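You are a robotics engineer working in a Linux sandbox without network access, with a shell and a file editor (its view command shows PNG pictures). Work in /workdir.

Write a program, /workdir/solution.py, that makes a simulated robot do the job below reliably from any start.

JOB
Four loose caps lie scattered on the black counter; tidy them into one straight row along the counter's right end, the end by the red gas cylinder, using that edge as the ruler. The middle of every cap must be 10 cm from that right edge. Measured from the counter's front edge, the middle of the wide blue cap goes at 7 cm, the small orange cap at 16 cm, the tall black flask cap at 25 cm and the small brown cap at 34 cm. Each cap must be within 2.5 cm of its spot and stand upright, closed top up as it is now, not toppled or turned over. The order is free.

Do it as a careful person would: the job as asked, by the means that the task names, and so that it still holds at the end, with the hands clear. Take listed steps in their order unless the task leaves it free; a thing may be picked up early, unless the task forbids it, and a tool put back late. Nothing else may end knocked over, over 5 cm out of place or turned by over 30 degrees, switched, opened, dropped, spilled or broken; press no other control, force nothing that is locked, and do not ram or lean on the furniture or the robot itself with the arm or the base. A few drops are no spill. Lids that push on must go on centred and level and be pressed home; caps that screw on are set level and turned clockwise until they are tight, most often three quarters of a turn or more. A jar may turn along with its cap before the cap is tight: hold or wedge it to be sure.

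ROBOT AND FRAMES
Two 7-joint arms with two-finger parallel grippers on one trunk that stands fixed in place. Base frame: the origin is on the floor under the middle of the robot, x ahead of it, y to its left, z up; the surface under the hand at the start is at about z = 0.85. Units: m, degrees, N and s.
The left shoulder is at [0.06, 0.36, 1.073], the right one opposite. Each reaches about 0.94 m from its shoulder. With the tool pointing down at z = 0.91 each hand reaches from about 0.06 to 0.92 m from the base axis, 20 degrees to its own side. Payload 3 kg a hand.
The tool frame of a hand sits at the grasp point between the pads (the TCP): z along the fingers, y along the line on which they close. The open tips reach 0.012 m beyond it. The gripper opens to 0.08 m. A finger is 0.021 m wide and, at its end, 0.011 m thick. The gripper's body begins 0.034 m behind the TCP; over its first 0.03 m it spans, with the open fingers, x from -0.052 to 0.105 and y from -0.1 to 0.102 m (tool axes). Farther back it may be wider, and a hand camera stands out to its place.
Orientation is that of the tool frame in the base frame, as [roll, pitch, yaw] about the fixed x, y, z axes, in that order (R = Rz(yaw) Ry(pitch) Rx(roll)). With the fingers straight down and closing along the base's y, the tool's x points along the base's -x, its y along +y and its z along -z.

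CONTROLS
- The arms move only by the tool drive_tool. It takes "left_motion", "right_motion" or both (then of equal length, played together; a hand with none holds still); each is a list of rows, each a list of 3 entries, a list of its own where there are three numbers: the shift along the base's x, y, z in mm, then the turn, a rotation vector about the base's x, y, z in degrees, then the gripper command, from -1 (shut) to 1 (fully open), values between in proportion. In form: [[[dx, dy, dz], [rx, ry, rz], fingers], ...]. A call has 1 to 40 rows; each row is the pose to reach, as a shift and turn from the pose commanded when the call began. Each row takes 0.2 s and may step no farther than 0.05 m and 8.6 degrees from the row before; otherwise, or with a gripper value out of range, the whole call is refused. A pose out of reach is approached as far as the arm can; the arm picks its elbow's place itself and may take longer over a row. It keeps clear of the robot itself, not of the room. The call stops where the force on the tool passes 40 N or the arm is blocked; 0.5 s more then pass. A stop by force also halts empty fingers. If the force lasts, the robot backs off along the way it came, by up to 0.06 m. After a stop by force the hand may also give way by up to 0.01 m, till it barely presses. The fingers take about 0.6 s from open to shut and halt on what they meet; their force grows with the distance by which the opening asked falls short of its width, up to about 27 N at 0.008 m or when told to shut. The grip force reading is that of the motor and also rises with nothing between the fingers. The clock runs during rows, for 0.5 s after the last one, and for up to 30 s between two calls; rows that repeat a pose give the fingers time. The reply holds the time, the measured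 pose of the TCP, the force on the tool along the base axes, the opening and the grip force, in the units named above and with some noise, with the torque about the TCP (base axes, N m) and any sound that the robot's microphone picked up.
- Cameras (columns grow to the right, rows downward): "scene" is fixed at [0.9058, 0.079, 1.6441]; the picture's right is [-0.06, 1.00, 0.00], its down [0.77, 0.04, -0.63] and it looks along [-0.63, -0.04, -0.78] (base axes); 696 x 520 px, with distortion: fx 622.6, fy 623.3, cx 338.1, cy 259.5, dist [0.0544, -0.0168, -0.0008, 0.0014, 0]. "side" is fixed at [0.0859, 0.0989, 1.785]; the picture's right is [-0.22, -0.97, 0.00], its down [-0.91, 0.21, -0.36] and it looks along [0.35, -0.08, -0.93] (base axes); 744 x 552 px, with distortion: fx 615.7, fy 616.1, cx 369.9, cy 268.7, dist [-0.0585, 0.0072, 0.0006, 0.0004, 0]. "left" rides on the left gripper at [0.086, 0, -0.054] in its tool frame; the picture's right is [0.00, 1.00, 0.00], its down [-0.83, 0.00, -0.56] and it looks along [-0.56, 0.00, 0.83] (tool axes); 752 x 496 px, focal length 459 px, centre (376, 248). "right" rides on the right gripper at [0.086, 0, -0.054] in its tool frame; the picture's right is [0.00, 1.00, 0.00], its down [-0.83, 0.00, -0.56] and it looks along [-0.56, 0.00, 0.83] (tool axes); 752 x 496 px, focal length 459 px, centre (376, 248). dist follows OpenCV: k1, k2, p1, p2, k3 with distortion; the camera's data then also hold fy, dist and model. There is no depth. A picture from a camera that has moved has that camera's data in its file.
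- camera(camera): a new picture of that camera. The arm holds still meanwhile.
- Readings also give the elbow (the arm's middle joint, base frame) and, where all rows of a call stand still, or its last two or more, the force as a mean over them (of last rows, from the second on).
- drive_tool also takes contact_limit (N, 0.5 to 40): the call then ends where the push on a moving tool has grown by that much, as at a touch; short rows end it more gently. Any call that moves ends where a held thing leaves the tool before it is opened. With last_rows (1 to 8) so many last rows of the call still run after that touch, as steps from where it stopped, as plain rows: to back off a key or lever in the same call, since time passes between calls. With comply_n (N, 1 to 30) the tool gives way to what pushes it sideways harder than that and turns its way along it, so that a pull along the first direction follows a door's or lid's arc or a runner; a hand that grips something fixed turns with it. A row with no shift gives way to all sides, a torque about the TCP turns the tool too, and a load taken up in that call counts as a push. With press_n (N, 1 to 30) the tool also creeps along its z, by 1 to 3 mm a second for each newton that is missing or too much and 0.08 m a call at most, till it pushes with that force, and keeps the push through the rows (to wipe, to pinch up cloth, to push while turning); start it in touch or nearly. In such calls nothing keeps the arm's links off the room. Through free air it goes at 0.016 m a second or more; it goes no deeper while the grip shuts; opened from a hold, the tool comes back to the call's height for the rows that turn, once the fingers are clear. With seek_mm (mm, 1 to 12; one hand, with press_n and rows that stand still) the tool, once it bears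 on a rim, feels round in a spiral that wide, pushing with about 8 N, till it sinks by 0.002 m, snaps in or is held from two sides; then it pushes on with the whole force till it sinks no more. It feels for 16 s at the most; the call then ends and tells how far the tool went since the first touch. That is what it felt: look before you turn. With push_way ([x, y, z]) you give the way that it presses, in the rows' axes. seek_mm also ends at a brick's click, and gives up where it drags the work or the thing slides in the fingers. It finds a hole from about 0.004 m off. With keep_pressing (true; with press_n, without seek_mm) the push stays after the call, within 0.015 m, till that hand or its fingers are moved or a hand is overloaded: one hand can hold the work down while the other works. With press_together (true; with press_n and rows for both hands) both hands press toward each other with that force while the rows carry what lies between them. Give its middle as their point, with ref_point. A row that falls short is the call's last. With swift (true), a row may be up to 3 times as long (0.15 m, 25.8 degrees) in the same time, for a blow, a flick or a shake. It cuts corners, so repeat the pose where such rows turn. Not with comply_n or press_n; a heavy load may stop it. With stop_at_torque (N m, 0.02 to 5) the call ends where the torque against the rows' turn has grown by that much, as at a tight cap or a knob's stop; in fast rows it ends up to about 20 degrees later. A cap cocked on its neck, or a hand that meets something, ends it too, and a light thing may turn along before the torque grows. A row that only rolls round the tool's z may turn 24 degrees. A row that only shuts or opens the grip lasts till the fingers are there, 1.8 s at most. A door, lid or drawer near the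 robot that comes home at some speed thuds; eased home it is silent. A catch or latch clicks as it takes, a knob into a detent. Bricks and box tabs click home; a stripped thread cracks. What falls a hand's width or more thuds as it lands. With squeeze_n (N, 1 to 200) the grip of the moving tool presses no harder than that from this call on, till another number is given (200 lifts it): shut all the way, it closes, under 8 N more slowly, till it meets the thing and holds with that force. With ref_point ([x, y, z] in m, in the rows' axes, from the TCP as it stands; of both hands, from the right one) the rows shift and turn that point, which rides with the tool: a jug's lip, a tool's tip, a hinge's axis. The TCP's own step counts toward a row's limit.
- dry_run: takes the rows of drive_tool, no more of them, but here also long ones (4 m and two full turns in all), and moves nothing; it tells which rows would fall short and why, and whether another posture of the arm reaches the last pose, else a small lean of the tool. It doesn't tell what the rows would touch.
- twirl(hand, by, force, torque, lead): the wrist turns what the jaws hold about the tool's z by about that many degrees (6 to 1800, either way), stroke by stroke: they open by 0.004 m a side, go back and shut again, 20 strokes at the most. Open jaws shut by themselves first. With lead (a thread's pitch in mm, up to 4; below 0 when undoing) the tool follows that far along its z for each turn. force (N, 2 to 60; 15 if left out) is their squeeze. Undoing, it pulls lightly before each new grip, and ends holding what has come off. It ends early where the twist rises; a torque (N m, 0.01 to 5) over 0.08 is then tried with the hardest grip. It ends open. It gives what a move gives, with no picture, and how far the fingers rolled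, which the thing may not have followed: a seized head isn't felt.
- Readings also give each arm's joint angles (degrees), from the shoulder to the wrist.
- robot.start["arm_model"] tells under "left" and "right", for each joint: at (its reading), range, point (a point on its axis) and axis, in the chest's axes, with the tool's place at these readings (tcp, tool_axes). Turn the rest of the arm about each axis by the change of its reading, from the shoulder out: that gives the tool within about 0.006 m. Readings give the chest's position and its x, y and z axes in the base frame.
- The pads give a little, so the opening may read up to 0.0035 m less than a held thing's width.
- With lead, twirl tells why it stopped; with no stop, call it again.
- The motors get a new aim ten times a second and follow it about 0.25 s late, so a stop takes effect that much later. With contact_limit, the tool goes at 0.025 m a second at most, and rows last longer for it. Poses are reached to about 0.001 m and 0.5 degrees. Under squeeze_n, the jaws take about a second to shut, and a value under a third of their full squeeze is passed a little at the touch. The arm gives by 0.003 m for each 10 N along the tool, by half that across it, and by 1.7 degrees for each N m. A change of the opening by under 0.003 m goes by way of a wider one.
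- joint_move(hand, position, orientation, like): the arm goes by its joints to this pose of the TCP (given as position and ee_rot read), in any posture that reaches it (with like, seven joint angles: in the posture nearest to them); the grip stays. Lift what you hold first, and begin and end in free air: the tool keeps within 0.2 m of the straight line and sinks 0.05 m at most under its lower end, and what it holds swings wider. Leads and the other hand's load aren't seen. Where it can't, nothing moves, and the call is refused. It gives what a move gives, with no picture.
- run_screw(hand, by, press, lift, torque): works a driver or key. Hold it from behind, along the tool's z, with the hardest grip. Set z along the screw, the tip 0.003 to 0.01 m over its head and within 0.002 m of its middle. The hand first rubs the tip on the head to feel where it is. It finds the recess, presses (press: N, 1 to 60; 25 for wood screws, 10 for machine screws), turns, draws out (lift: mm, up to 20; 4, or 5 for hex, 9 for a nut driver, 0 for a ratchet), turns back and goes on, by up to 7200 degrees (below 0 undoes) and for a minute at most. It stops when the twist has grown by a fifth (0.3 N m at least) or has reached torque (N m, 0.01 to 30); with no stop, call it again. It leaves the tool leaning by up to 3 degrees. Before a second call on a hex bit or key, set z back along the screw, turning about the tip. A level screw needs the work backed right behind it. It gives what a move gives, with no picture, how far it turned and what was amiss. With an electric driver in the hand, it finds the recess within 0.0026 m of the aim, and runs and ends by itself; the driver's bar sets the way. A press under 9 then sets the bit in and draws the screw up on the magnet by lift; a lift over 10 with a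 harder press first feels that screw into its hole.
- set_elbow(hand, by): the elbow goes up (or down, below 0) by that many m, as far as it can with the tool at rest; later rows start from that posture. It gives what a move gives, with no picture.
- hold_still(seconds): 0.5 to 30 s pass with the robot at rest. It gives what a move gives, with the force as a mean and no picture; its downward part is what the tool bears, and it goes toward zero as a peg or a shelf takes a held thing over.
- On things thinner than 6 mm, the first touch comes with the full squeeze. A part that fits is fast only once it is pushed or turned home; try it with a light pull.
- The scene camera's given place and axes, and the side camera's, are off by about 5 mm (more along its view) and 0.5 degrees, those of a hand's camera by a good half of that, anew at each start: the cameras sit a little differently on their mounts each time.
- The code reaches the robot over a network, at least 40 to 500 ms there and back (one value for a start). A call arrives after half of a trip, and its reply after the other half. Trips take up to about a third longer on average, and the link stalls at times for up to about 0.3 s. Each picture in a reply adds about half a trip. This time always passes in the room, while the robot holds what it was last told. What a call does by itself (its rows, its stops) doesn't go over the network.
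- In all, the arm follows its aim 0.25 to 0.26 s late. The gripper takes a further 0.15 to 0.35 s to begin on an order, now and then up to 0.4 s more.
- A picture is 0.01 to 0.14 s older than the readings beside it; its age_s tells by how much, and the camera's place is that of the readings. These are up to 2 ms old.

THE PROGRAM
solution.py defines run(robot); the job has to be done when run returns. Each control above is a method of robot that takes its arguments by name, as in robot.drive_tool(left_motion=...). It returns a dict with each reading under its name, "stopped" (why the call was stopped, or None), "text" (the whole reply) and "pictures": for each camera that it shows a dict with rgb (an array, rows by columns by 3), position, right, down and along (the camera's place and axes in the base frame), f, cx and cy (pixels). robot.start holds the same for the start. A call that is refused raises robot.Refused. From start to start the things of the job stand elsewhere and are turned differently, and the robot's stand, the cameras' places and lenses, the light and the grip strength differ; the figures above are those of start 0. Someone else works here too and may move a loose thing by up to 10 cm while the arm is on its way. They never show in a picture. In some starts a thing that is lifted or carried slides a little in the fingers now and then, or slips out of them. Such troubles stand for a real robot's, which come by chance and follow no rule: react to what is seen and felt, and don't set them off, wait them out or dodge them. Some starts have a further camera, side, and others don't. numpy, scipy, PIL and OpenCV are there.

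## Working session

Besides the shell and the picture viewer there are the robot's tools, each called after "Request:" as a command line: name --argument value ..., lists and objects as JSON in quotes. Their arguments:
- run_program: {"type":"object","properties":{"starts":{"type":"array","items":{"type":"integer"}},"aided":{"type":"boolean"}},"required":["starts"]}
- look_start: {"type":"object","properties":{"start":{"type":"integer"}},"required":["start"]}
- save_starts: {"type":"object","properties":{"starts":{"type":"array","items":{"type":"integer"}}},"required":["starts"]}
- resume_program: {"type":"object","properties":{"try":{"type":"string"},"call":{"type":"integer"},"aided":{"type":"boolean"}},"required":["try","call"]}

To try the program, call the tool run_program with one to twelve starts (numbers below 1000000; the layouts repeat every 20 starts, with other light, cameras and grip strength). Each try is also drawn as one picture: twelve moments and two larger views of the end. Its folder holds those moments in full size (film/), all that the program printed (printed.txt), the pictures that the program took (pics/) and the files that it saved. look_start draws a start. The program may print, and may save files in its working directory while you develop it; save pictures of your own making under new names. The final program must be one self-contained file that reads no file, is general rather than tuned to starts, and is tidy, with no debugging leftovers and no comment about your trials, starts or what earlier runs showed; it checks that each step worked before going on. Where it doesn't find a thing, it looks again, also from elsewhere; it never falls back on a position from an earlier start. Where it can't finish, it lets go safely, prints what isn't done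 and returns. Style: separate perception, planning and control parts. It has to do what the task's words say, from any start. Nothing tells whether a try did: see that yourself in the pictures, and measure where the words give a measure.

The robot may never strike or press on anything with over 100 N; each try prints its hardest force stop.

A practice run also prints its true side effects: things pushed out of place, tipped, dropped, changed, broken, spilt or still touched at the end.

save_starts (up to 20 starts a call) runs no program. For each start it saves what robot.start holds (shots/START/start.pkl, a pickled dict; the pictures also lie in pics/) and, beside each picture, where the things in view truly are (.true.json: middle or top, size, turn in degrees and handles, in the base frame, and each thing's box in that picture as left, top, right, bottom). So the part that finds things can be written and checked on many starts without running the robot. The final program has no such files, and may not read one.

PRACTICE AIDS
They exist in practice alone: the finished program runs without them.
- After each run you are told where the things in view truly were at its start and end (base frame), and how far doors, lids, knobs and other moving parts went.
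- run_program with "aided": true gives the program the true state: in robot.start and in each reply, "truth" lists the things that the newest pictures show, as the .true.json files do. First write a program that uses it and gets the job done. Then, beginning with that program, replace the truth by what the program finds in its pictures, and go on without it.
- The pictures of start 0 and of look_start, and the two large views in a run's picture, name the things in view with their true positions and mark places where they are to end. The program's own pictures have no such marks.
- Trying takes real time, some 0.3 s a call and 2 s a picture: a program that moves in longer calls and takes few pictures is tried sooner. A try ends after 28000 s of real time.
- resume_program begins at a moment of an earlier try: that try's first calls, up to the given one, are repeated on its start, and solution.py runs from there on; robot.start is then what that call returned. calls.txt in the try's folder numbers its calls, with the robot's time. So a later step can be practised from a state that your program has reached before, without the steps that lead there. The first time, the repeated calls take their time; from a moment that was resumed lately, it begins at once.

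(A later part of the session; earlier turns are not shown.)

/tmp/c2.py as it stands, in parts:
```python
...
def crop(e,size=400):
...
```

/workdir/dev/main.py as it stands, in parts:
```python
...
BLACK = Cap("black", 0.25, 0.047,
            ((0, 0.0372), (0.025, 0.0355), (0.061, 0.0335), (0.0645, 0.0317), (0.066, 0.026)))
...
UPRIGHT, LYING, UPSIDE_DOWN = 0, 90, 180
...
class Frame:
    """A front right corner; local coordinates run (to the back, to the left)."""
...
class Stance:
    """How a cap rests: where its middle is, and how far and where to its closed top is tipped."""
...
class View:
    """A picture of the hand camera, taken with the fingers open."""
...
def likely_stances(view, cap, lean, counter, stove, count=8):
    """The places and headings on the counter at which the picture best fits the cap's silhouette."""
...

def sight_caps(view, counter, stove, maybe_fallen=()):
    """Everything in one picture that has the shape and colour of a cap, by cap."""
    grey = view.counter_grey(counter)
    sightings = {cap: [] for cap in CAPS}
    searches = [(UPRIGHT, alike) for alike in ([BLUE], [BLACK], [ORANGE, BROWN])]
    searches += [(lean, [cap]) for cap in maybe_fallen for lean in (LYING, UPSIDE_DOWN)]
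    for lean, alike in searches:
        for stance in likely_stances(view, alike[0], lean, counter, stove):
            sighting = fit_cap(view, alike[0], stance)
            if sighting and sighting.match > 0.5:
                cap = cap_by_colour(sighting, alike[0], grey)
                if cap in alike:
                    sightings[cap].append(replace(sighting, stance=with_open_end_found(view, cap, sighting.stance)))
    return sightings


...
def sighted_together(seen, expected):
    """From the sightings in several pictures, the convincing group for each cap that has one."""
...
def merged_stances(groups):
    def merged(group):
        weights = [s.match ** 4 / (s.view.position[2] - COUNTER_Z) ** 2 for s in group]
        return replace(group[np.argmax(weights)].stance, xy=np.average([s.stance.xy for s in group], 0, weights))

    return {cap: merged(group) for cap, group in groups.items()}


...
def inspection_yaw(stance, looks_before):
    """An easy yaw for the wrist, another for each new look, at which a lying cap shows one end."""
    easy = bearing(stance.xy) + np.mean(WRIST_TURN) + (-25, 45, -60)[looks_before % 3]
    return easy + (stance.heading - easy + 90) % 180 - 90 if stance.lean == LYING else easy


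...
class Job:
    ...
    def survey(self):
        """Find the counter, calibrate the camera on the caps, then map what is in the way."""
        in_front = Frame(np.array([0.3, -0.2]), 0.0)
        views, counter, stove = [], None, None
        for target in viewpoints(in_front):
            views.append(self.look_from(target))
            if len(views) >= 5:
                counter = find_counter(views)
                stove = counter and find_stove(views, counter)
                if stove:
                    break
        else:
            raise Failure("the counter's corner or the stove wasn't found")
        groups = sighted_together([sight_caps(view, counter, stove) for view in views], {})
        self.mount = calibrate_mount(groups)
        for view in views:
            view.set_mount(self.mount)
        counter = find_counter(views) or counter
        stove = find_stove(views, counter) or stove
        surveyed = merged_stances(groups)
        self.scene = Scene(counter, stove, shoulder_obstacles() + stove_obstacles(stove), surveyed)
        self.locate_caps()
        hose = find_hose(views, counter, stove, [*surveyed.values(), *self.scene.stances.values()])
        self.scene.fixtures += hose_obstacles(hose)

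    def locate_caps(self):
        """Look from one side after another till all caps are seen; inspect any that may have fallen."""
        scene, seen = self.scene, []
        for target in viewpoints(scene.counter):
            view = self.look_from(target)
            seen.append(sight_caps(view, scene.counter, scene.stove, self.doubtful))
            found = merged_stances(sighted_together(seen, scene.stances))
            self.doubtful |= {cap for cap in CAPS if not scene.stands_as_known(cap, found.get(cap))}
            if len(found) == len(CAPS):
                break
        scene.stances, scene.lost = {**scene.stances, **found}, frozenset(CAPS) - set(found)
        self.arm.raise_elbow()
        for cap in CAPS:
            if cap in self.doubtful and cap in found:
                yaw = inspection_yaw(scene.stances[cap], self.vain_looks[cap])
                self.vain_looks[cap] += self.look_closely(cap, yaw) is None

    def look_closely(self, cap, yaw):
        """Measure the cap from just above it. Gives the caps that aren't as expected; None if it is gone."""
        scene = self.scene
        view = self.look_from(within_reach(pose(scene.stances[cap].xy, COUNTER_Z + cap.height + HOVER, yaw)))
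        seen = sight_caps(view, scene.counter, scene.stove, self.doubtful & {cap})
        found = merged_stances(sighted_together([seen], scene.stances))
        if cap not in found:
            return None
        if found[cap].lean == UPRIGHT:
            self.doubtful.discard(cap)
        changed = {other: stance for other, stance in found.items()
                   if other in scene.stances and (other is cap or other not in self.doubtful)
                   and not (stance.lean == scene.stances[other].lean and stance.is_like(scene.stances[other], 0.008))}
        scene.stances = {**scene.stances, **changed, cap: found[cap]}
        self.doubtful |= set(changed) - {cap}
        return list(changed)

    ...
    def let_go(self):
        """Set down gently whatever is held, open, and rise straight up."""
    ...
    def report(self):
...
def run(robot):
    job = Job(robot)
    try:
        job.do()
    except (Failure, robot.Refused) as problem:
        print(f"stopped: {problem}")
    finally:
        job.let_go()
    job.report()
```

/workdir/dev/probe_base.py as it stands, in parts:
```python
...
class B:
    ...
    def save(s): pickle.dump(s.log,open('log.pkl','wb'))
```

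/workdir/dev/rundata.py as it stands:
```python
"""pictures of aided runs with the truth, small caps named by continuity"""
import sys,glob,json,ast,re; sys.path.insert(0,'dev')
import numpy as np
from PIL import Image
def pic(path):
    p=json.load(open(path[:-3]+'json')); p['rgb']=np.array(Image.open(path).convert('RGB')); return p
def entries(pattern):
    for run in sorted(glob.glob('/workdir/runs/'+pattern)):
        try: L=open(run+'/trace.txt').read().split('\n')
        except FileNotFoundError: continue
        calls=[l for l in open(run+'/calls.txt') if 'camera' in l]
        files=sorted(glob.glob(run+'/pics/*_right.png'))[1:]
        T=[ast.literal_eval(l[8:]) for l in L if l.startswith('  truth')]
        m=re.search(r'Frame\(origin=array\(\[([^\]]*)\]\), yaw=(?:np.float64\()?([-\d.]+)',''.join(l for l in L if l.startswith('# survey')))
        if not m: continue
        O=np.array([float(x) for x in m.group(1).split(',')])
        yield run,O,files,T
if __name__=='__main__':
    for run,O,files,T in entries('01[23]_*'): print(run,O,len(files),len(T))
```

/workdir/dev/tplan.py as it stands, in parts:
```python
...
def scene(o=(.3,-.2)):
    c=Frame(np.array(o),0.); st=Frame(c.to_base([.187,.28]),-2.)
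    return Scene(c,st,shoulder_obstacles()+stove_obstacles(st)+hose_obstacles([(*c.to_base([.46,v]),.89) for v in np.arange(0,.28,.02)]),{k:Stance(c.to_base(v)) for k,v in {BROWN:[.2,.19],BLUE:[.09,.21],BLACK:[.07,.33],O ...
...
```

View /tmp/m.png

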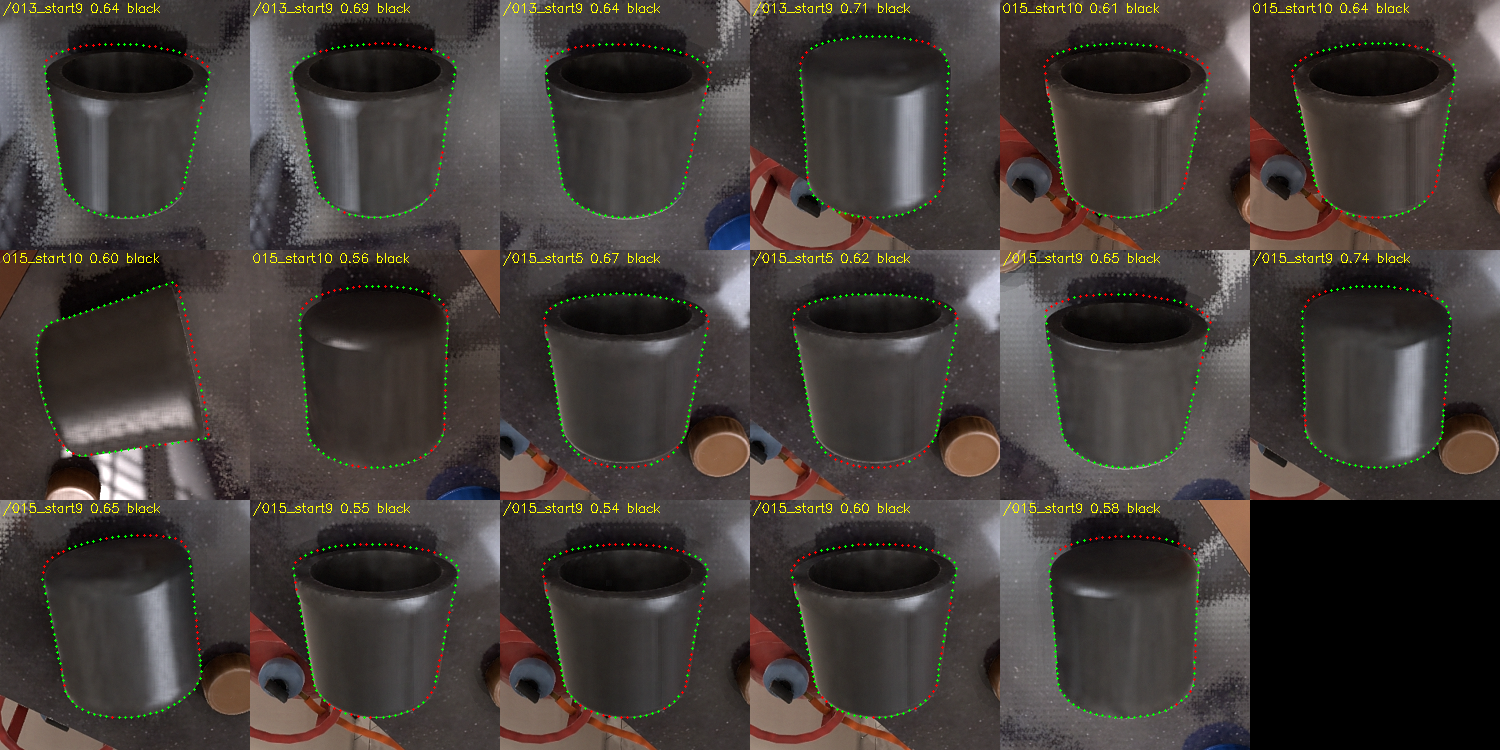

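```bash
cd /workdir && python - <<'EOF'
s=open('dev/main.py').read()
def rep(a,b):
    global s
    assert s.count(a)==1,a
    s=s.replace(a,b)
rep('''def sight_caps(view, counter, stove, maybe_fallen=()):''','''def sight_caps(view, counter, stove, last_seen, maybe_fallen=()):''')
rep('''        for stance in likely_stances(view, alike[0], lean, counter, stove):
''','''        known = [last_seen[cap] for cap in alike if cap in last_seen and last_seen[cap].lean == lean == LYING]
        for stance in likely_stances(view, alike[0], lean, counter, stove) + known:
''')
rep('''sight_caps(view, counter, stove) for''','''sight_caps(view, counter, stove, {}) for''')
rep('''scene.counter, scene.stove, self.doubtful))''','''scene.counter, scene.stove, scene.stances, self.doubtful))''')
rep('''scene.counter, scene.stove, self.doubtful & {cap})''','''scene.counter, scene.stove, scene.stances, self.doubtful & {cap})''')
rep('''                yaw = inspection_yaw(scene.stances[cap], self.vain_looks[cap])
                self.vain_looks[cap] += self.look_closely(cap, yaw) is None
''','''                if self.look_closely(cap, inspection_yaw(scene.stances[cap], self.vain_looks[cap])) is None:
                    self.vain_looks[cap] += 1
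''')
rep('''    except (Failure, robot.Refused) as problem:
        print(f"stopped: {problem}")
    finally:
        job.let_go()
    job.report()''','''    except Exception as problem:
        print(f"stopped by {type(problem).__name__}: {problem}")
    job.let_go()
    job.report()''')
open('dev/main.py','w').write(s)
EOF
cat > /tmp/t.py <<'EOF'
import sys,re; sys.path.insert(0,'dev')
from main import *
import rundata
for run,n,st in(('015_start10','176',Stance(np.array([.579,-.1813]),90,320)),('015_start9','220',Stance(np.array([.5417,-.1878]),90,319)),('015_start9','107',None)):
    tr=open(f'runs/{run}/trace.txt').read(); mount=np.array([float(x) for x in re.search(r'# survey \S+ \(array\(\[([^\]]*)\]',tr).group(1).split(',')])/1e3
    O=next(rundata.entries(run))[1]
    import glob
    f=f'runs/{run}/pics/{n}_right.png' if st else sorted(glob.glob(f'runs/{run}/pics/*right.png'))[-2]
    v=View(rundata.pic(f),mount); known={BLACK:st or Stance(np.array([1.5,2.]),90,0)}
    s=sight_caps(v,Frame(O,0.),Frame(O+[.187,.28],-2.),known,{BLACK})
    print({c.name:x for c,x in merged_stances(sighted_together([s],known)).items()})
EOF
python /tmp/t.py; awk 'length>120' dev/main.py; cp dev/main.py solution.py
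```

```text
{'brown': Stance(xy=array([ 0.68909375, -0.148     ]), lean=0, heading=np.int64(0)), 'black': Stance(xy=array([ 0.57925   , -0.18189375]), lean=90, heading=np.int64(321))}
{'brown': Stance(xy=array([ 0.64090625, -0.14940625]), lean=0, heading=np.int64(0)), 'black': Stance(xy=array([ 0.54298125, -0.18914375]), lean=90, heading=np.int64(319))}
{'orange': Stance(xy=array([ 0.46078125, -0.14715625]), lean=0, heading=np.int64(0)), 'blue': Stance(xy=array([ 0.37115625, -0.14825   ]), lean=0, heading=np.int64(0)), 'brown': Stance(xy=array([ 0.64040625, -0.14959375]), lean=0, heading=np.int64(0)), 'black': Stance(xy=array([ 0.551625  , -0.14740625]), lean=0, heading=np.int64(0))}
```

Request:
run_program --starts '[1000,2021,3042,4063,5084,6105,7126,8147,9168,10189,11210,12231]'

```text
start 1000: the program ran to its end; ended at 403 s after 132 calls; force stops 0; side effects: none; picture: runs/016_start1000/film.png
truly, at the start (base frame, m): lid middle [0.45, 0.04, 0.859], turned -90.0 degrees; right counter end top [0.45, -0.02, 0.85], turned -90.0 degrees; flask cup middle [0.32, 0.18, 0.883], turned -90.0 degrees; lid middle [0.33, 0.29, 0.859], turned -90.0 degrees; lid middle [0.34, 0.06, 0.863], turned -90.0 degrees; right burner knob middle [0.437, 0.297, 0.906], turned to 0.0 degrees (shut 0.0, open 165.0); right pan support middle [0.615, 0.279, 0.953], turned -92.0 degrees; gas stove middle [0.609, 0.406, 0.906], turned -92.0 degrees; left burner knob middle [0.445, 0.567, 0.906], turned to 0.0 degrees (shut 0.0, open 165.0); gas hose middle [0.729, -0.188, 0.743]; left pan support middle [0.623, 0.549, 0.953], turned -92.0 degrees
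truly, at the end (base frame, m): lid middle [0.591, -0.051, 0.859], turned -130.0 degrees; right counter end top [0.45, -0.02, 0.85], turned -90.0 degrees; flask cup middle [0.502, -0.052, 0.883], turned -90.0 degrees; lid middle [0.412, -0.05, 0.859], turned -140.0 degrees; lid middle [0.323, -0.052, 0.863], turned -90.0 degrees; right burner knob middle [0.437, 0.297, 0.906], turned to 0.0 degrees (shut 0.0, open 165.0); left burner knob middle [0.445, 0.567, 0.906], turned to 0.0 degrees (shut 0.0, open 165.0); right pan support middle [0.615, 0.279, 0.953], turned -92.0 degrees; gas hose middle [0.729, -0.188, 0.743]
truly, parts that move: right burner knob turns from 0 (shut) to 165 (open) degrees: 0 at the start, 0 to 0 on the way, 0 at the end; left burner knob turns from 0 (shut) to 165 (open) degrees: 0 at the start, 0 to 0 on the way, 0 at the end; right pantry cupboard door turns from 0 (shut) to 108 (open) degrees: 0 at the start, 0 to 0 on the way, 0 at the end
done: all four caps stand in the row

start 2021: the program ran to its end; ended at 374 s after 123 calls; force stops 0; side effects: none; picture: runs/016_start2021/film.png
truly, at the start (base frame, m): lid middle [0.5, 0.04, 0.859], turned -90.0 degrees; right counter end top [0.5, -0.02, 0.85], turned -90.0 degrees; flask cup middle [0.37, 0.18, 0.883], turned -90.0 degrees; lid middle [0.38, 0.29, 0.859], turned -90.0 degrees; lid middle [0.39, 0.06, 0.863], turned -90.0 degrees; right burner knob middle [0.487, 0.297, 0.906], turned to 0.0 degrees (shut 0.0, open 165.0); right pan support middle [0.665, 0.279, 0.953], turned -92.0 degrees; gas stove middle [0.659, 0.406, 0.906], turned -92.0 degrees; left burner knob middle [0.495, 0.566, 0.906], turned to 0.0 degrees (shut 0.0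, open 165.0); left pan support middle [0.673, 0.549, 0.953], turned -92.0 degrees; gas hose middle [0.779, -0.189, 0.743]
truly, at the end (base frame, m): lid middle [0.638, -0.05, 0.859], turned -131.0 degrees; right counter end top [0.5, -0.02, 0.85], turned -90.0 degrees; flask cup middle [0.549, -0.049, 0.883], turned -90.0 degrees; lid middle [0.459, -0.05, 0.859], turned -140.0 degrees; lid middle [0.368, -0.05, 0.863], turned -90.0 degrees; right burner knob middle [0.487, 0.297, 0.906], turned to 0.0 degrees (shut 0.0, open 165.0); right pan support middle [0.665, 0.279, 0.953], turned -92.0 degrees; left burner knob middle [0.495, 0.566, 0.906], turned to 0.0 degrees (shut 0.0, open 165.0); gas hose middle [0.779, -0.189, 0.743]
truly, parts that move: right burner knob turns from 0 (shut) to 165 (open) degrees: 0 at the start, 0 to 0 on the way, 0 at the end; left burner knob turns from 0 (shut) to 165 (open) degrees: 0 at the start, 0 to 0 on the way, 0 at the end; gas regulator switch turns from 0 (shut) to 90 (open) degrees: 90 at the start, 90 to 90 on the way, 90 at the end
done: all four caps stand in the row

start 3042: the program ran to its end; ended at 360 s after 125 calls; force stops 0; side effects: none; picture: runs/016_start3042/film.png
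truly, at the start (base frame, m): lid middle [0.5, -0.01, 0.859], turned -90.0 degrees; right counter end top [0.5, -0.07, 0.85], turned -90.0 degrees; flask cup middle [0.37, 0.13, 0.883], turned -90.0 degrees; lid middle [0.38, 0.24, 0.859], turned -90.0 degrees; lid middle [0.39, 0.01, 0.863], turned -90.0 degrees; right pan support middle [0.665, 0.229, 0.953], turned -92.0 degrees; right burner knob middle [0.487, 0.247, 0.906], turned to 0.0 degrees (shut 0.0, open 165.0); gas stove middle [0.659, 0.356, 0.906], turned -92.0 degrees; left pan support middle [0.673, 0.499, 0.953], turned -92.0 degrees; gas hose middle [0.779, -0.238, 0.743]
truly, at the end (base frame, m): lid middle [0.64, -0.1, 0.859], turned -130.0 degrees; right counter end top [0.5, -0.07, 0.85], turned -90.0 degrees; flask cup middle [0.551, -0.099, 0.883], turned -90.0 degrees; lid middle [0.46, -0.1, 0.859], turned -140.0 degrees; lid middle [0.369, -0.099, 0.863], turned -90.0 degrees; right burner knob middle [0.487, 0.247, 0.906], turned to 0.0 degrees (shut 0.0, open 165.0); right pan support middle [0.665, 0.229, 0.953], turned -92.0 degrees; gas hose middle [0.779, -0.238, 0.743]
truly, parts that move: right burner knob turns from 0 (shut) to 165 (open) degrees: 0 at the start, 0 to 0 on the way, 0 at the end; left burner knob turns from 0 (shut) to 165 (open) degrees: 0 at the start, 0 to 0 on the way, 0 at the end; gas regulator switch turns from 0 (shut) to 90 (open) degrees: 90 at the start, 90 to 90 on the way, 90 at the end
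done: all four caps stand in the row

start 4063: the program ran to its end; ended at 342 s after 123 calls; force stops 0; side effects: none; picture: runs/016_start4063/film.png
truly, at the start (base frame, m): lid middle [0.5, -0.01, 0.859], turned -90.0 degrees; right counter end top [0.5, -0.07, 0.85], turned -90.0 degrees; flask cup middle [0.37, 0.13, 0.883], turned -90.0 degrees; lid middle [0.38, 0.24, 0.859], turned -90.0 degrees; lid middle [0.39, 0.01, 0.863], turned -90.0 degrees; right pan support middle [0.665, 0.229, 0.953], turned -92.0 degrees; right burner knob middle [0.487, 0.247, 0.906], turned to 0.0 degrees (shut 0.0, open 165.0); gas stove middle [0.659, 0.356, 0.906], turned -92.0 degrees; left pan support middle [0.673, 0.499, 0.953], turned -92.0 degrees; gas hose middle [0.779, -0.239, 0.743]
truly, at the end (base frame, m): lid middle [0.639, -0.1, 0.859], turned -90.0 degrees; right counter end top [0.5, -0.07, 0.85], turned -90.0 degrees; flask cup middle [0.549, -0.099, 0.883], turned -90.0 degrees; lid middle [0.458, -0.1, 0.859], turned -140.0 degrees; lid middle [0.369, -0.1, 0.863], turned -90.0 degrees; right burner knob middle [0.487, 0.247, 0.906], turned to 0.0 degrees (shut 0.0, open 165.0); right pan support middle [0.665, 0.229, 0.953], turned -92.0 degrees; marble mortar middle [0.453, 0.75, 0.877], turned -90.0 degrees; gas hose middle [0.779, -0.239, 0.743]; marble pestle middle [0.485, 0.689, 0.865], turned -134.0 degrees
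truly, parts that move: right burner knob turns from 0 (shut) to 165 (open) degrees: 0 at the start, 0 to 0 on the way, 0 at the end; gas regulator switch turns from 0 (shut) to 90 (open) degrees: 90 at the start, 90 to 90 on the way, 90 at the end
done: all four caps stand in the row

start 5084: the program ran to its end; ended at 350 s after 122 calls; force stops 1, the hardest at 40 N; side effects: none; picture: runs/016_start5084/film.png
truly, at the start (base frame, m): lid middle [0.55, -0.06, 0.859], turned -90.0 degrees; right counter end top [0.55, -0.12, 0.85], turned -90.0 degrees; flask cup middle [0.42, 0.08, 0.883], turned -90.0 degrees; lid middle [0.43, 0.19, 0.859], turned -90.0 degrees; lid middle [0.44, -0.04, 0.863], turned -90.0 degrees; right pan support middle [0.715, 0.179, 0.953], turned -92.0 degrees; gas stove middle [0.709, 0.306, 0.906], turned -92.0 degrees; right burner knob middle [0.537, 0.197, 0.906], turned to 0.0 degrees (shut 0.0, open 165.0); left pan support middle [0.723, 0.449, 0.953], turned -92.0 degrees; gas hose middle [0.829, -0.288, 0.743]
truly, at the end (base frame, m): lid middle [0.704, -0.154, 0.859], turned -93.0 degrees; right counter end top [0.55, -0.12, 0.85], turned -90.0 degrees; flask cup middle [0.607, -0.149, 0.883], turned -90.0 degrees; lid middle [0.516, -0.149, 0.859], turned -90.0 degrees; lid middle [0.426, -0.15, 0.863], turned -90.0 degrees; right burner knob middle [0.537, 0.197, 0.906], turned to 0.0 degrees (shut 0.0, open 165.0); right pan support middle [0.715, 0.179, 0.953], turned -92.0 degrees; gas hose middle [0.829, -0.288, 0.743]
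truly, parts that move: right burner knob turns from 0 (shut) to 165 (open) degrees: 0 at the start, 0 to 0 on the way, 0 at the end; left burner knob turns from 0 (shut) to 165 (open) degrees: 0 at the start, 0 to 0 on the way, 0 at the end; gas regulator switch turns from 0 (shut) to 90 (open) degrees: 90 at the start, 90 to 90 on the way, 90 at the end
done: all four caps stand in the row

start 6105: the program ran to its end; ended at 384 s after 134 calls; force stops 0; side effects: none; picture: runs/016_start6105/film.png
truly, at the start (base frame, m): lid middle [0.55, -0.01, 0.859], turned -90.0 degrees; right counter end top [0.55, -0.07, 0.85], turned -90.0 degrees; flask cup middle [0.42, 0.13, 0.883], turned -90.0 degrees; lid middle [0.43, 0.24, 0.859], turned -90.0 degrees; lid middle [0.44, 0.01, 0.863], turned -90.0 degrees; right pan support middle [0.715, 0.229, 0.953], turned -92.0 degrees; right burner knob middle [0.537, 0.247, 0.906], turned to 0.0 degrees (shut 0.0, open 165.0); gas stove middle [0.709, 0.355, 0.906], turned -92.0 degrees; left pan support middle [0.723, 0.499, 0.953], turned -92.0 degrees; gas hose middle [0.829, -0.239, 0.743]
truly, at the end (base frame, m): lid middle [0.689, -0.101, 0.859], turned -100.0 degrees; right counter end top [0.55, -0.07, 0.85], turned -90.0 degrees; flask cup middle [0.599, -0.1, 0.883], turned -90.0 degrees; lid middle [0.51, -0.101, 0.859], turned -141.0 degrees; lid middle [0.418, -0.101, 0.863], turned -90.0 degrees; right pan support middle [0.715, 0.229, 0.953], turned -92.0 degrees; right burner knob middle [0.537, 0.247, 0.906], turned to 0.0 degrees (shut 0.0, open 165.0); gas hose middle [0.829, -0.239, 0.743]
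truly, parts that move: right burner knob turns from 0 (shut) to 165 (open) degrees: 0 at the start, 0 to 0 on the way, 0 at the end; left burner knob turns from 0 (shut) to 165 (open) degrees: 0 at the start, 0 to 0 on the way, 0 at the end; right pantry cupboard door turns from 0 (shut) to 108 (open) degrees: 0 at the start, 0 to 0 on the way, 0 at the end; gas regulator switch turns from 0 (shut) to 90 (open) degrees: 90 at the start, 90 to 90 on the way, 90 at the end
done: all four caps stand in the row

start 7126: the program ran to its end; ended at 463 s after 169 calls; force stops 0; side effects: none; picture: runs/016_start7126/film.png
truly, at the start (base frame, m): lid middle [0.5, -0.01, 0.859], turned -90.0 degrees; right counter end top [0.5, -0.07, 0.85], turned -90.0 degrees; flask cup middle [0.37, 0.13, 0.883], turned -90.0 degrees; lid middle [0.38, 0.24, 0.859], turned -90.0 degrees; lid middle [0.39, 0.01, 0.863], turned -90.0 degrees; right pan support middle [0.665, 0.229, 0.953], turned -92.0 degrees; gas stove middle [0.659, 0.356, 0.906], turned -92.0 degrees; right burner knob middle [0.487, 0.247, 0.906], turned to 0.0 degrees (shut 0.0, open 165.0); left pan support middle [0.673, 0.499, 0.953], turned -92.0 degrees
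truly, at the end (base frame, m): lid middle [0.642, -0.099, 0.859], turned -90.0 degrees; right counter end top [0.5, -0.07, 0.85], turned -90.0 degrees; flask cup middle [0.551, -0.1, 0.883], turned -90.0 degrees; lid middle [0.461, -0.1, 0.859], turned -156.0 degrees; lid middle [0.372, -0.099, 0.863], turned -90.0 degrees; right burner knob middle [0.487, 0.247, 0.906], turned to 0.0 degrees (shut 0.0, open 165.0); right pan support middle [0.665, 0.229, 0.953], turned -92.0 degrees; left burner knob middle [0.495, 0.516, 0.906], turned to 0.0 degrees (shut 0.0, open 165.0); gas hose middle [0.779, -0.239, 0.743]
truly, parts that move: right burner knob turns from 0 (shut) to 165 (open) degrees: 0 at the start, 0 to 0 on the way, 0 at the end; right pantry cupboard door turns from 0 (shut) to 108 (open) degrees: 0 at the start, 0 to 0 on the way, 0 at the end; gas regulator switch turns from 0 (shut) to 90 (open) degrees: 90 at the start, 90 to 90 on the way, 90 at the end; left burner knob turns from 0 (shut) to 165 (open) degrees: 0 at the start, 0 to 0 on the way, 0 at the end
the orange cap slipped or was stopped on the way
the orange cap slipped or was stopped on the way
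done: all four caps stand in the row

start 8147: the program ran to its end; ended at 400 s after 131 calls; force stops 0; side effects: none; picture: runs/016_start8147/film.png
truly, at the start (base frame, m): lid middle [0.5, 0.04, 0.859], turned -90.0 degrees; right counter end top [0.5, -0.02, 0.85], turned -90.0 degrees; flask cup middle [0.37, 0.18, 0.883], turned -90.0 degrees; lid middle [0.38, 0.29, 0.859], turned -90.0 degrees; lid middle [0.39, 0.06, 0.863], turned -90.0 degrees; right pan support middle [0.665, 0.279, 0.953], turned -92.0 degrees; right burner knob middle [0.487, 0.297, 0.906], turned to 0.0 degrees (shut 0.0, open 165.0); gas stove middle [0.659, 0.406, 0.906], turned -92.0 degrees; left pan support middle [0.673, 0.549, 0.953], turned -92.0 degrees; left burner knob middle [0.495, 0.566, 0.906], turned to 0.0 degrees (shut 0.0, open 165.0); gas hose middle [0.779, -0.189, 0.743]
truly, at the end (base frame, m): lid middle [0.641, -0.049, 0.859], turned -130.0 degrees; right counter end top [0.5, -0.02, 0.85], turned -90.0 degrees; flask cup middle [0.551, -0.05, 0.883], turned -90.0 degrees; lid middle [0.46, -0.05, 0.859], turned -140.0 degrees; lid middle [0.371, -0.051, 0.863], turned -91.0 degrees; right burner knob middle [0.487, 0.297, 0.906], turned to 0.0 degrees (shut 0.0, open 165.0); right pan support middle [0.665, 0.279, 0.953], turned -92.0 degrees; left burner knob middle [0.495, 0.566, 0.906], turned to 0.0 degrees (shut 0.0, open 165.0); gas hose middle [0.779, -0.189, 0.743]
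truly, parts that move: right burner knob turns from 0 (shut) to 165 (open) degrees: 0 at the start, 0 to 0 on the way, 0 at the end; left burner knob turns from 0 (shut) to 165 (open) degrees: 0 at the start, 0 to 0 on the way, 0 at the end; right pantry cupboard door turns from 0 (shut) to 108 (open) degrees: 0 at the start, 0 to 0 on the way, 0 at the end; gas regulator switch turns from 0 (shut) to 90 (open) degrees: 90 at the start, 90 to 90 on the way, 90 at the end
done: all four caps stand in the row

start 9168: the program ran to its end; ended at 352 s after 123 calls; force stops 0; side effects: none; picture: runs/016_start9168/film.png
truly, at the start (base frame, m): lid middle [0.5, 0.04, 0.859], turned -90.0 degrees; right counter end top [0.5, -0.02, 0.85], turned -90.0 degrees; flask cup middle [0.37, 0.18, 0.883], turned -90.0 degrees; lid middle [0.38, 0.29, 0.859], turned -90.0 degrees; lid middle [0.39, 0.06, 0.863], turned -90.0 degrees; right pan support middle [0.665, 0.279, 0.953], turned -92.0 degrees; right burner knob middle [0.487, 0.297, 0.906], turned to 0.0 degrees (shut 0.0, open 165.0); gas stove middle [0.659, 0.406, 0.906], turned -92.0 degrees; left pan support middle [0.673, 0.549, 0.953], turned -92.0 degrees
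truly, at the end (base frame, m): lid middle [0.638, -0.05, 0.859], turned -130.0 degrees; right counter end top [0.5, -0.02, 0.85], turned -90.0 degrees; flask cup middle [0.549, -0.05, 0.883], turned -90.0 degrees; lid middle [0.459, -0.049, 0.859], turned -140.0 degrees; lid middle [0.369, -0.05, 0.863], turned -90.0 degrees; right burner knob middle [0.487, 0.297, 0.906], turned to 0.0 degrees (shut 0.0, open 165.0); right pan support middle [0.665, 0.279, 0.953], turned -92.0 degrees; gas hose middle [0.779, -0.189, 0.743]
truly, parts that move: right burner knob turns from 0 (shut) to 165 (open) degrees: 0 at the start, 0 to 0 on the way, 0 at the end; right pantry cupboard door turns from 0 (shut) to 108 (open) degrees: 0 at the start, 0 to 0 on the way, 0 at the end
done: all four caps stand in the row

start 10189: the program ran to its end; ended at 447 s after 174 calls; force stops 0; side effects: none; picture: runs/016_start10189/film.png
truly, at the start (base frame, m): lid middle [0.5, -0.06, 0.859], turned -90.0 degrees; right counter end top [0.5, -0.12, 0.85], turned -90.0 degrees; flask cup middle [0.37, 0.08, 0.883], turned -90.0 degrees; lid middle [0.38, 0.19, 0.859], turned -90.0 degrees; lid middle [0.39, -0.04, 0.863], turned -90.0 degrees; right pan support middle [0.665, 0.179, 0.953], turned -92.0 degrees; right burner knob middle [0.487, 0.197, 0.906], turned to 0.0 degrees (shut 0.0, open 165.0); gas stove middle [0.659, 0.306, 0.906], turned -92.0 degrees; left pan support middle [0.673, 0.449, 0.953], turned -92.0 degrees; gas hose middle [0.779, -0.289, 0.743]; left burner knob middle [0.495, 0.466, 0.906], turned to 0.0 degrees (shut 0.0, open 165.0)
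truly, at the end (base frame, m): lid middle [0.639, -0.149, 0.859], turned -90.0 degrees; right counter end top [0.5, -0.12, 0.85], turned -90.0 degrees; flask cup middle [0.549, -0.149, 0.883], turned -90.0 degrees; lid middle [0.46, -0.15, 0.859], turned -148.0 degrees; lid middle [0.37, -0.149, 0.863], turned -90.0 degrees; right burner knob middle [0.487, 0.197, 0.906], turned to 0.0 degrees (shut 0.0, open 165.0); right pan support middle [0.665, 0.179, 0.953], turned -92.0 degrees; left burner knob middle [0.495, 0.466, 0.906], turned to 0.0 degrees (shut 0.0, open 165.0); gas hose middle [0.779, -0.289, 0.743]
truly, parts that move: right burner knob turns from 0 (shut) to 165 (open) degrees: 0 at the start, 0 to 0 on the way, 0 at the end; left burner knob turns from 0 (shut) to 165 (open) degrees: 0 at the start, 0 to 0 on the way, 0 at the end; right pantry cupboard door turns from 0 (shut) to 108 (open) degrees: 0 at the start, 0 to 0 on the way, 0 at the end; gas regulator switch turns from 0 (shut) to 90 (open) degrees: 90 at the start, 90 to 90 on the way, 90 at the end
the orange cap slipped or was stopped on the way
the orange cap slipped or was stopped on the way
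done: all four caps stand in the row

start 11210: the program ran to its end; ended at 387 s after 143 calls; force stops 0; side effects: none; picture: runs/016_start11210/film.png
truly, at the start (base frame, m): lid middle [0.55, -0.06, 0.859], turned -90.0 degrees; right counter end top [0.55, -0.12, 0.85], turned -90.0 degrees; flask cup middle [0.42, 0.08, 0.883], turned -90.0 degrees; lid middle [0.43, 0.19, 0.859], turned -90.0 degrees; lid middle [0.44, -0.04, 0.863], turned -90.0 degrees; right burner knob middle [0.537, 0.197, 0.906], turned to 0.0 degrees (shut 0.0, open 165.0); right pan support middle [0.715, 0.179, 0.953], turned -92.0 degrees; gas stove middle [0.709, 0.306, 0.906], turned -92.0 degrees; left pan support middle [0.723, 0.449, 0.953], turned -92.0 degrees; gas hose middle [0.829, -0.288, 0.743]
truly, at the end (base frame, m): lid middle [0.693, -0.15, 0.859], turned -90.0 degrees; right counter end top [0.55, -0.12, 0.85], turned -90.0 degrees; flask cup middle [0.607, -0.15, 0.883], turned -89.0 degrees; lid middle [0.521, -0.158, 0.859], turned -83.0 degrees; lid middle [0.425, -0.15, 0.863], turned -90.0 degrees; right burner knob middle [0.537, 0.197, 0.906], turned to 0.0 degrees (shut 0.0, open 165.0); right pan support middle [0.715, 0.179, 0.953], turned -92.0 degrees; gas hose middle [0.829, -0.288, 0.743]; marble mortar middle [0.503, 0.7, 0.877], turned -90.0 degrees
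truly, parts that move: right burner knob turns from 0 (shut) to 165 (open) degrees: 0 at the start, 0 to 0 on the way, 0 at the end; left burner knob turns from 0 (shut) to 165 (open) degrees: 0 at the start, 0 to 0 on the way, 0 at the end; right pantry cupboard door turns from 0 (shut) to 108 (open) degrees: 0 at the start, 0 to 0 on the way, 0 at the end; gas regulator switch turns from 0 (shut) to 90 (open) degrees: 90 at the start, 90 to 90 on the way, 90 at the end
the black cap slipped or was stopped on the way
the orange cap slipped or was stopped on the way
done: all four caps stand in the row

start 12231: the program ran to its end; ended at 341 s after 126 calls; force stops 0; side effects: none; picture: runs/016_start12231/film.png
truly, at the start (base frame, m): lid middle [0.55, -0.06, 0.859], turned -90.0 degrees; right counter end top [0.55, -0.12, 0.85], turned -90.0 degrees; flask cup middle [0.42, 0.08, 0.883], turned -90.0 degrees; lid middle [0.43, 0.19, 0.859], turned -90.0 degrees; lid middle [0.44, -0.04, 0.863], turned -90.0 degrees; right pan support middle [0.715, 0.179, 0.953], turned -92.0 degrees; right burner knob middle [0.537, 0.197, 0.906], turned to 0.0 degrees (shut 0.0, open 165.0); gas stove middle [0.709, 0.306, 0.906], turned -92.0 degrees; left pan support middle [0.723, 0.449, 0.953], turned -92.0 degrees
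truly, at the end (base frame, m): lid middle [0.689, -0.148, 0.859], turned -90.0 degrees; right counter end top [0.55, -0.12, 0.85], turned -90.0 degrees; flask cup middle [0.597, -0.149, 0.883], turned -90.0 degrees; lid middle [0.51, -0.149, 0.859], turned -140.0 degrees; lid middle [0.419, -0.148, 0.863], turned -90.0 degrees; right burner knob middle [0.537, 0.197, 0.906], turned to 0.0 degrees (shut 0.0, open 165.0); right pan support middle [0.715, 0.179, 0.953], turned -92.0 degrees; gas hose middle [0.829, -0.288, 0.743]; marble mortar middle [0.503, 0.7, 0.877], turned -90.0 degrees
truly, parts that move: right burner knob turns from 0 (shut) to 165 (open) degrees: 0 at the start, 0 to 0 on the way, 0 at the end; left burner knob turns from 0 (shut) to 165 (open) degrees: 0 at the start, 0 to 0 on the way, 0 at the end; right pantry cupboard door turns from 0 (shut) to 108 (open) degrees: 0 at the start, 0 to 0 on the way, 0 at the end
done: all four caps stand in the row
```

```bash
cd /workdir && cat > dev/ends.py <<'EOF'
import sys,glob; from PIL import Image,ImageDraw
R=sorted(glob.glob(f'/workdir/runs/{sys.argv[1]}_start*'),key=lambda r:int(r.split('start')[-1]))
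W=Image.new('RGB',(400*4,330*((len(R)+3)//4)))
for i,r in enumerate(R):
    im=Image.open(r+'/film.png'); t=im.crop((52,760,352,1000)).resize((400,330),Image.LANCZOS)
    ImageDraw.Draw(t).text((4,4),r.split('/')[-1],fill=(255,255,255)); W.paste(t,(400*(i%4),330*(i//4)))
W.save('/tmp/m.png')
EOF
ls runs/016_start5084/film runs/016_start5084/pics | head -70; cat runs/016_start5084/calls.txt | sed -n 40,125p | tr '\n' ';'
```

```text
runs/016_start5084/film:
00_0s.png
01_21s.png
02_38s.png
03_80s.png
04_96s.png
05_116s.png
06_154s.png
07_185s.png
08_224s.png
09_251s.png
10_303s.png
11_350s.png

runs/016_start5084/pics:
000_left.json
000_left.png
000_right.json
000_right.png
000_scene.json
000_scene.png
000_side.json
000_side.png
005_right.json
005_right.png
009_right.json
009_right.png
013_right.json
013_right.png
019_right.json
019_right.png
023_right.json
023_right.png
027_right.json
027_right.png
035_right.json
035_right.png
054_right.json
054_right.png
060_right.json
060_right.png
067_right.json
067_right.png
085_right.json
085_right.png
091_right.json
091_right.png
098_right.json
098_right.png
115_right.json
115_right.png
121_right.json
121_right.png
128_right.json
128_right.png
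145_right.json
145_right.png
151_right.json
151_right.png
40 117.7 s camera;41 128.2 s set_elbow;42 131.2 s drive_tool;43 132.9 s drive_tool;44 134.2 s hold_still;45 134.5 s camera;46 146.3 s dry_run;47 148.3 s drive_tool;48 150.7 s drive_tool;49 152.7 s drive_tool;50 153.9 s hold_still;51 154.2 s camera;52 157.4 s drive_tool;53 158.7 s hold_still;54 163.6 s drive_tool;55 165.2 s drive_tool;56 166.2 s drive_tool;57 168.0 s drive_tool;58 170.8 s drive_tool;59 173.5 s drive_tool;60 176.7 s drive_tool;61 178.1 s drive_tool;62 181.3 s drive_tool;63 184.9 s drive_tool;64 186.1 s hold_still;65 186.4 s camera;66 197.2 s set_elbow;67 200.8 s drive_tool;68 202.8 s drive_tool;69 204.1 s hold_still;70 204.4 s camera;71 211.8 s dry_run;72 213.8 s drive_tool;73 217.8 s drive_tool;74 219.1 s drive_tool;75 220.4 s hold_still;76 220.7 s camera;77 223.4 s drive_tool;78 224.7 s hold_still;79 230.5 s drive_tool;80 232.4 s drive_tool;81 233.4 s drive_tool;82 235.3 s drive_tool;83 238.1 s drive_tool;84 242.9 s drive_tool;85 246.7 s drive_tool;86 248.1 s drive_tool;87 250.9 s drive_tool;88 254.1 s drive_tool;89 255.3 s hold_still;90 255.6 s camera;91 268.9 s set_elbow;92 272.1 s drive_tool;93 273.5 s drive_tool;94 274.8 s hold_still;95 275.0 s camera;96 285.3 s dry_run;97 286.7 s drive_tool;98 290.5 s drive_tool;99 292.5 s drive_tool;100 293.7 s hold_still;101 294.0 s camera;102 296.8 s drive_tool;103 298.1 s hold_still;104 303.1 s drive_tool;105 304.6 s drive_tool;106 305.6 s drive_tool;107 307.4 s drive_tool;108 309.6 s drive_tool;109 313.2 s drive_tool;110 316.5 s drive_tool;111 319.9 s drive_tool;112 321.1 s drive_tool;113 324.3 s drive_tool;114 327.2 s drive_tool;115 328.5 s hold_still;116 328.8 s camera;117 336.4 s set_elbow;118 339.4 s drive_tool;119 341.4 s drive_tool;120 342.6 s hold_still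;121 342.9 s camera;122 349.8 s drive_tool;
```

```bash
cd /workdir && cat dev/ends.py && python dev/ends.py 016; ls runs | tail -15; diff dev/main.py solution.py && echo same
```

```text
import sys,glob; from PIL import Image,ImageDraw
R=sorted(glob.glob(f'/workdir/runs/{sys.argv[1]}_start*'),key=lambda r:int(r.split('start')[-1]))
W=Image.new('RGB',(400*4,330*((len(R)+3)//4)))
for i,r in enumerate(R):
    im=Image.open(r+'/film.png'); t=im.crop((52,760,352,1000)).resize((400,330),Image.LANCZOS)
    ImageDraw.Draw(t).text((4,4),r.split('/')[-1],fill=(255,255,255)); W.paste(t,(400*(i%4),330*(i//4)))
W.save('/tmp/m.png')
015_start5
015_start6
015_start9
016_start1000
016_start10189
016_start11210
016_start12231
016_start2021
016_start3042
016_start4063
016_start5084
016_start6105
016_start7126
016_start8147
016_start9168
same
```

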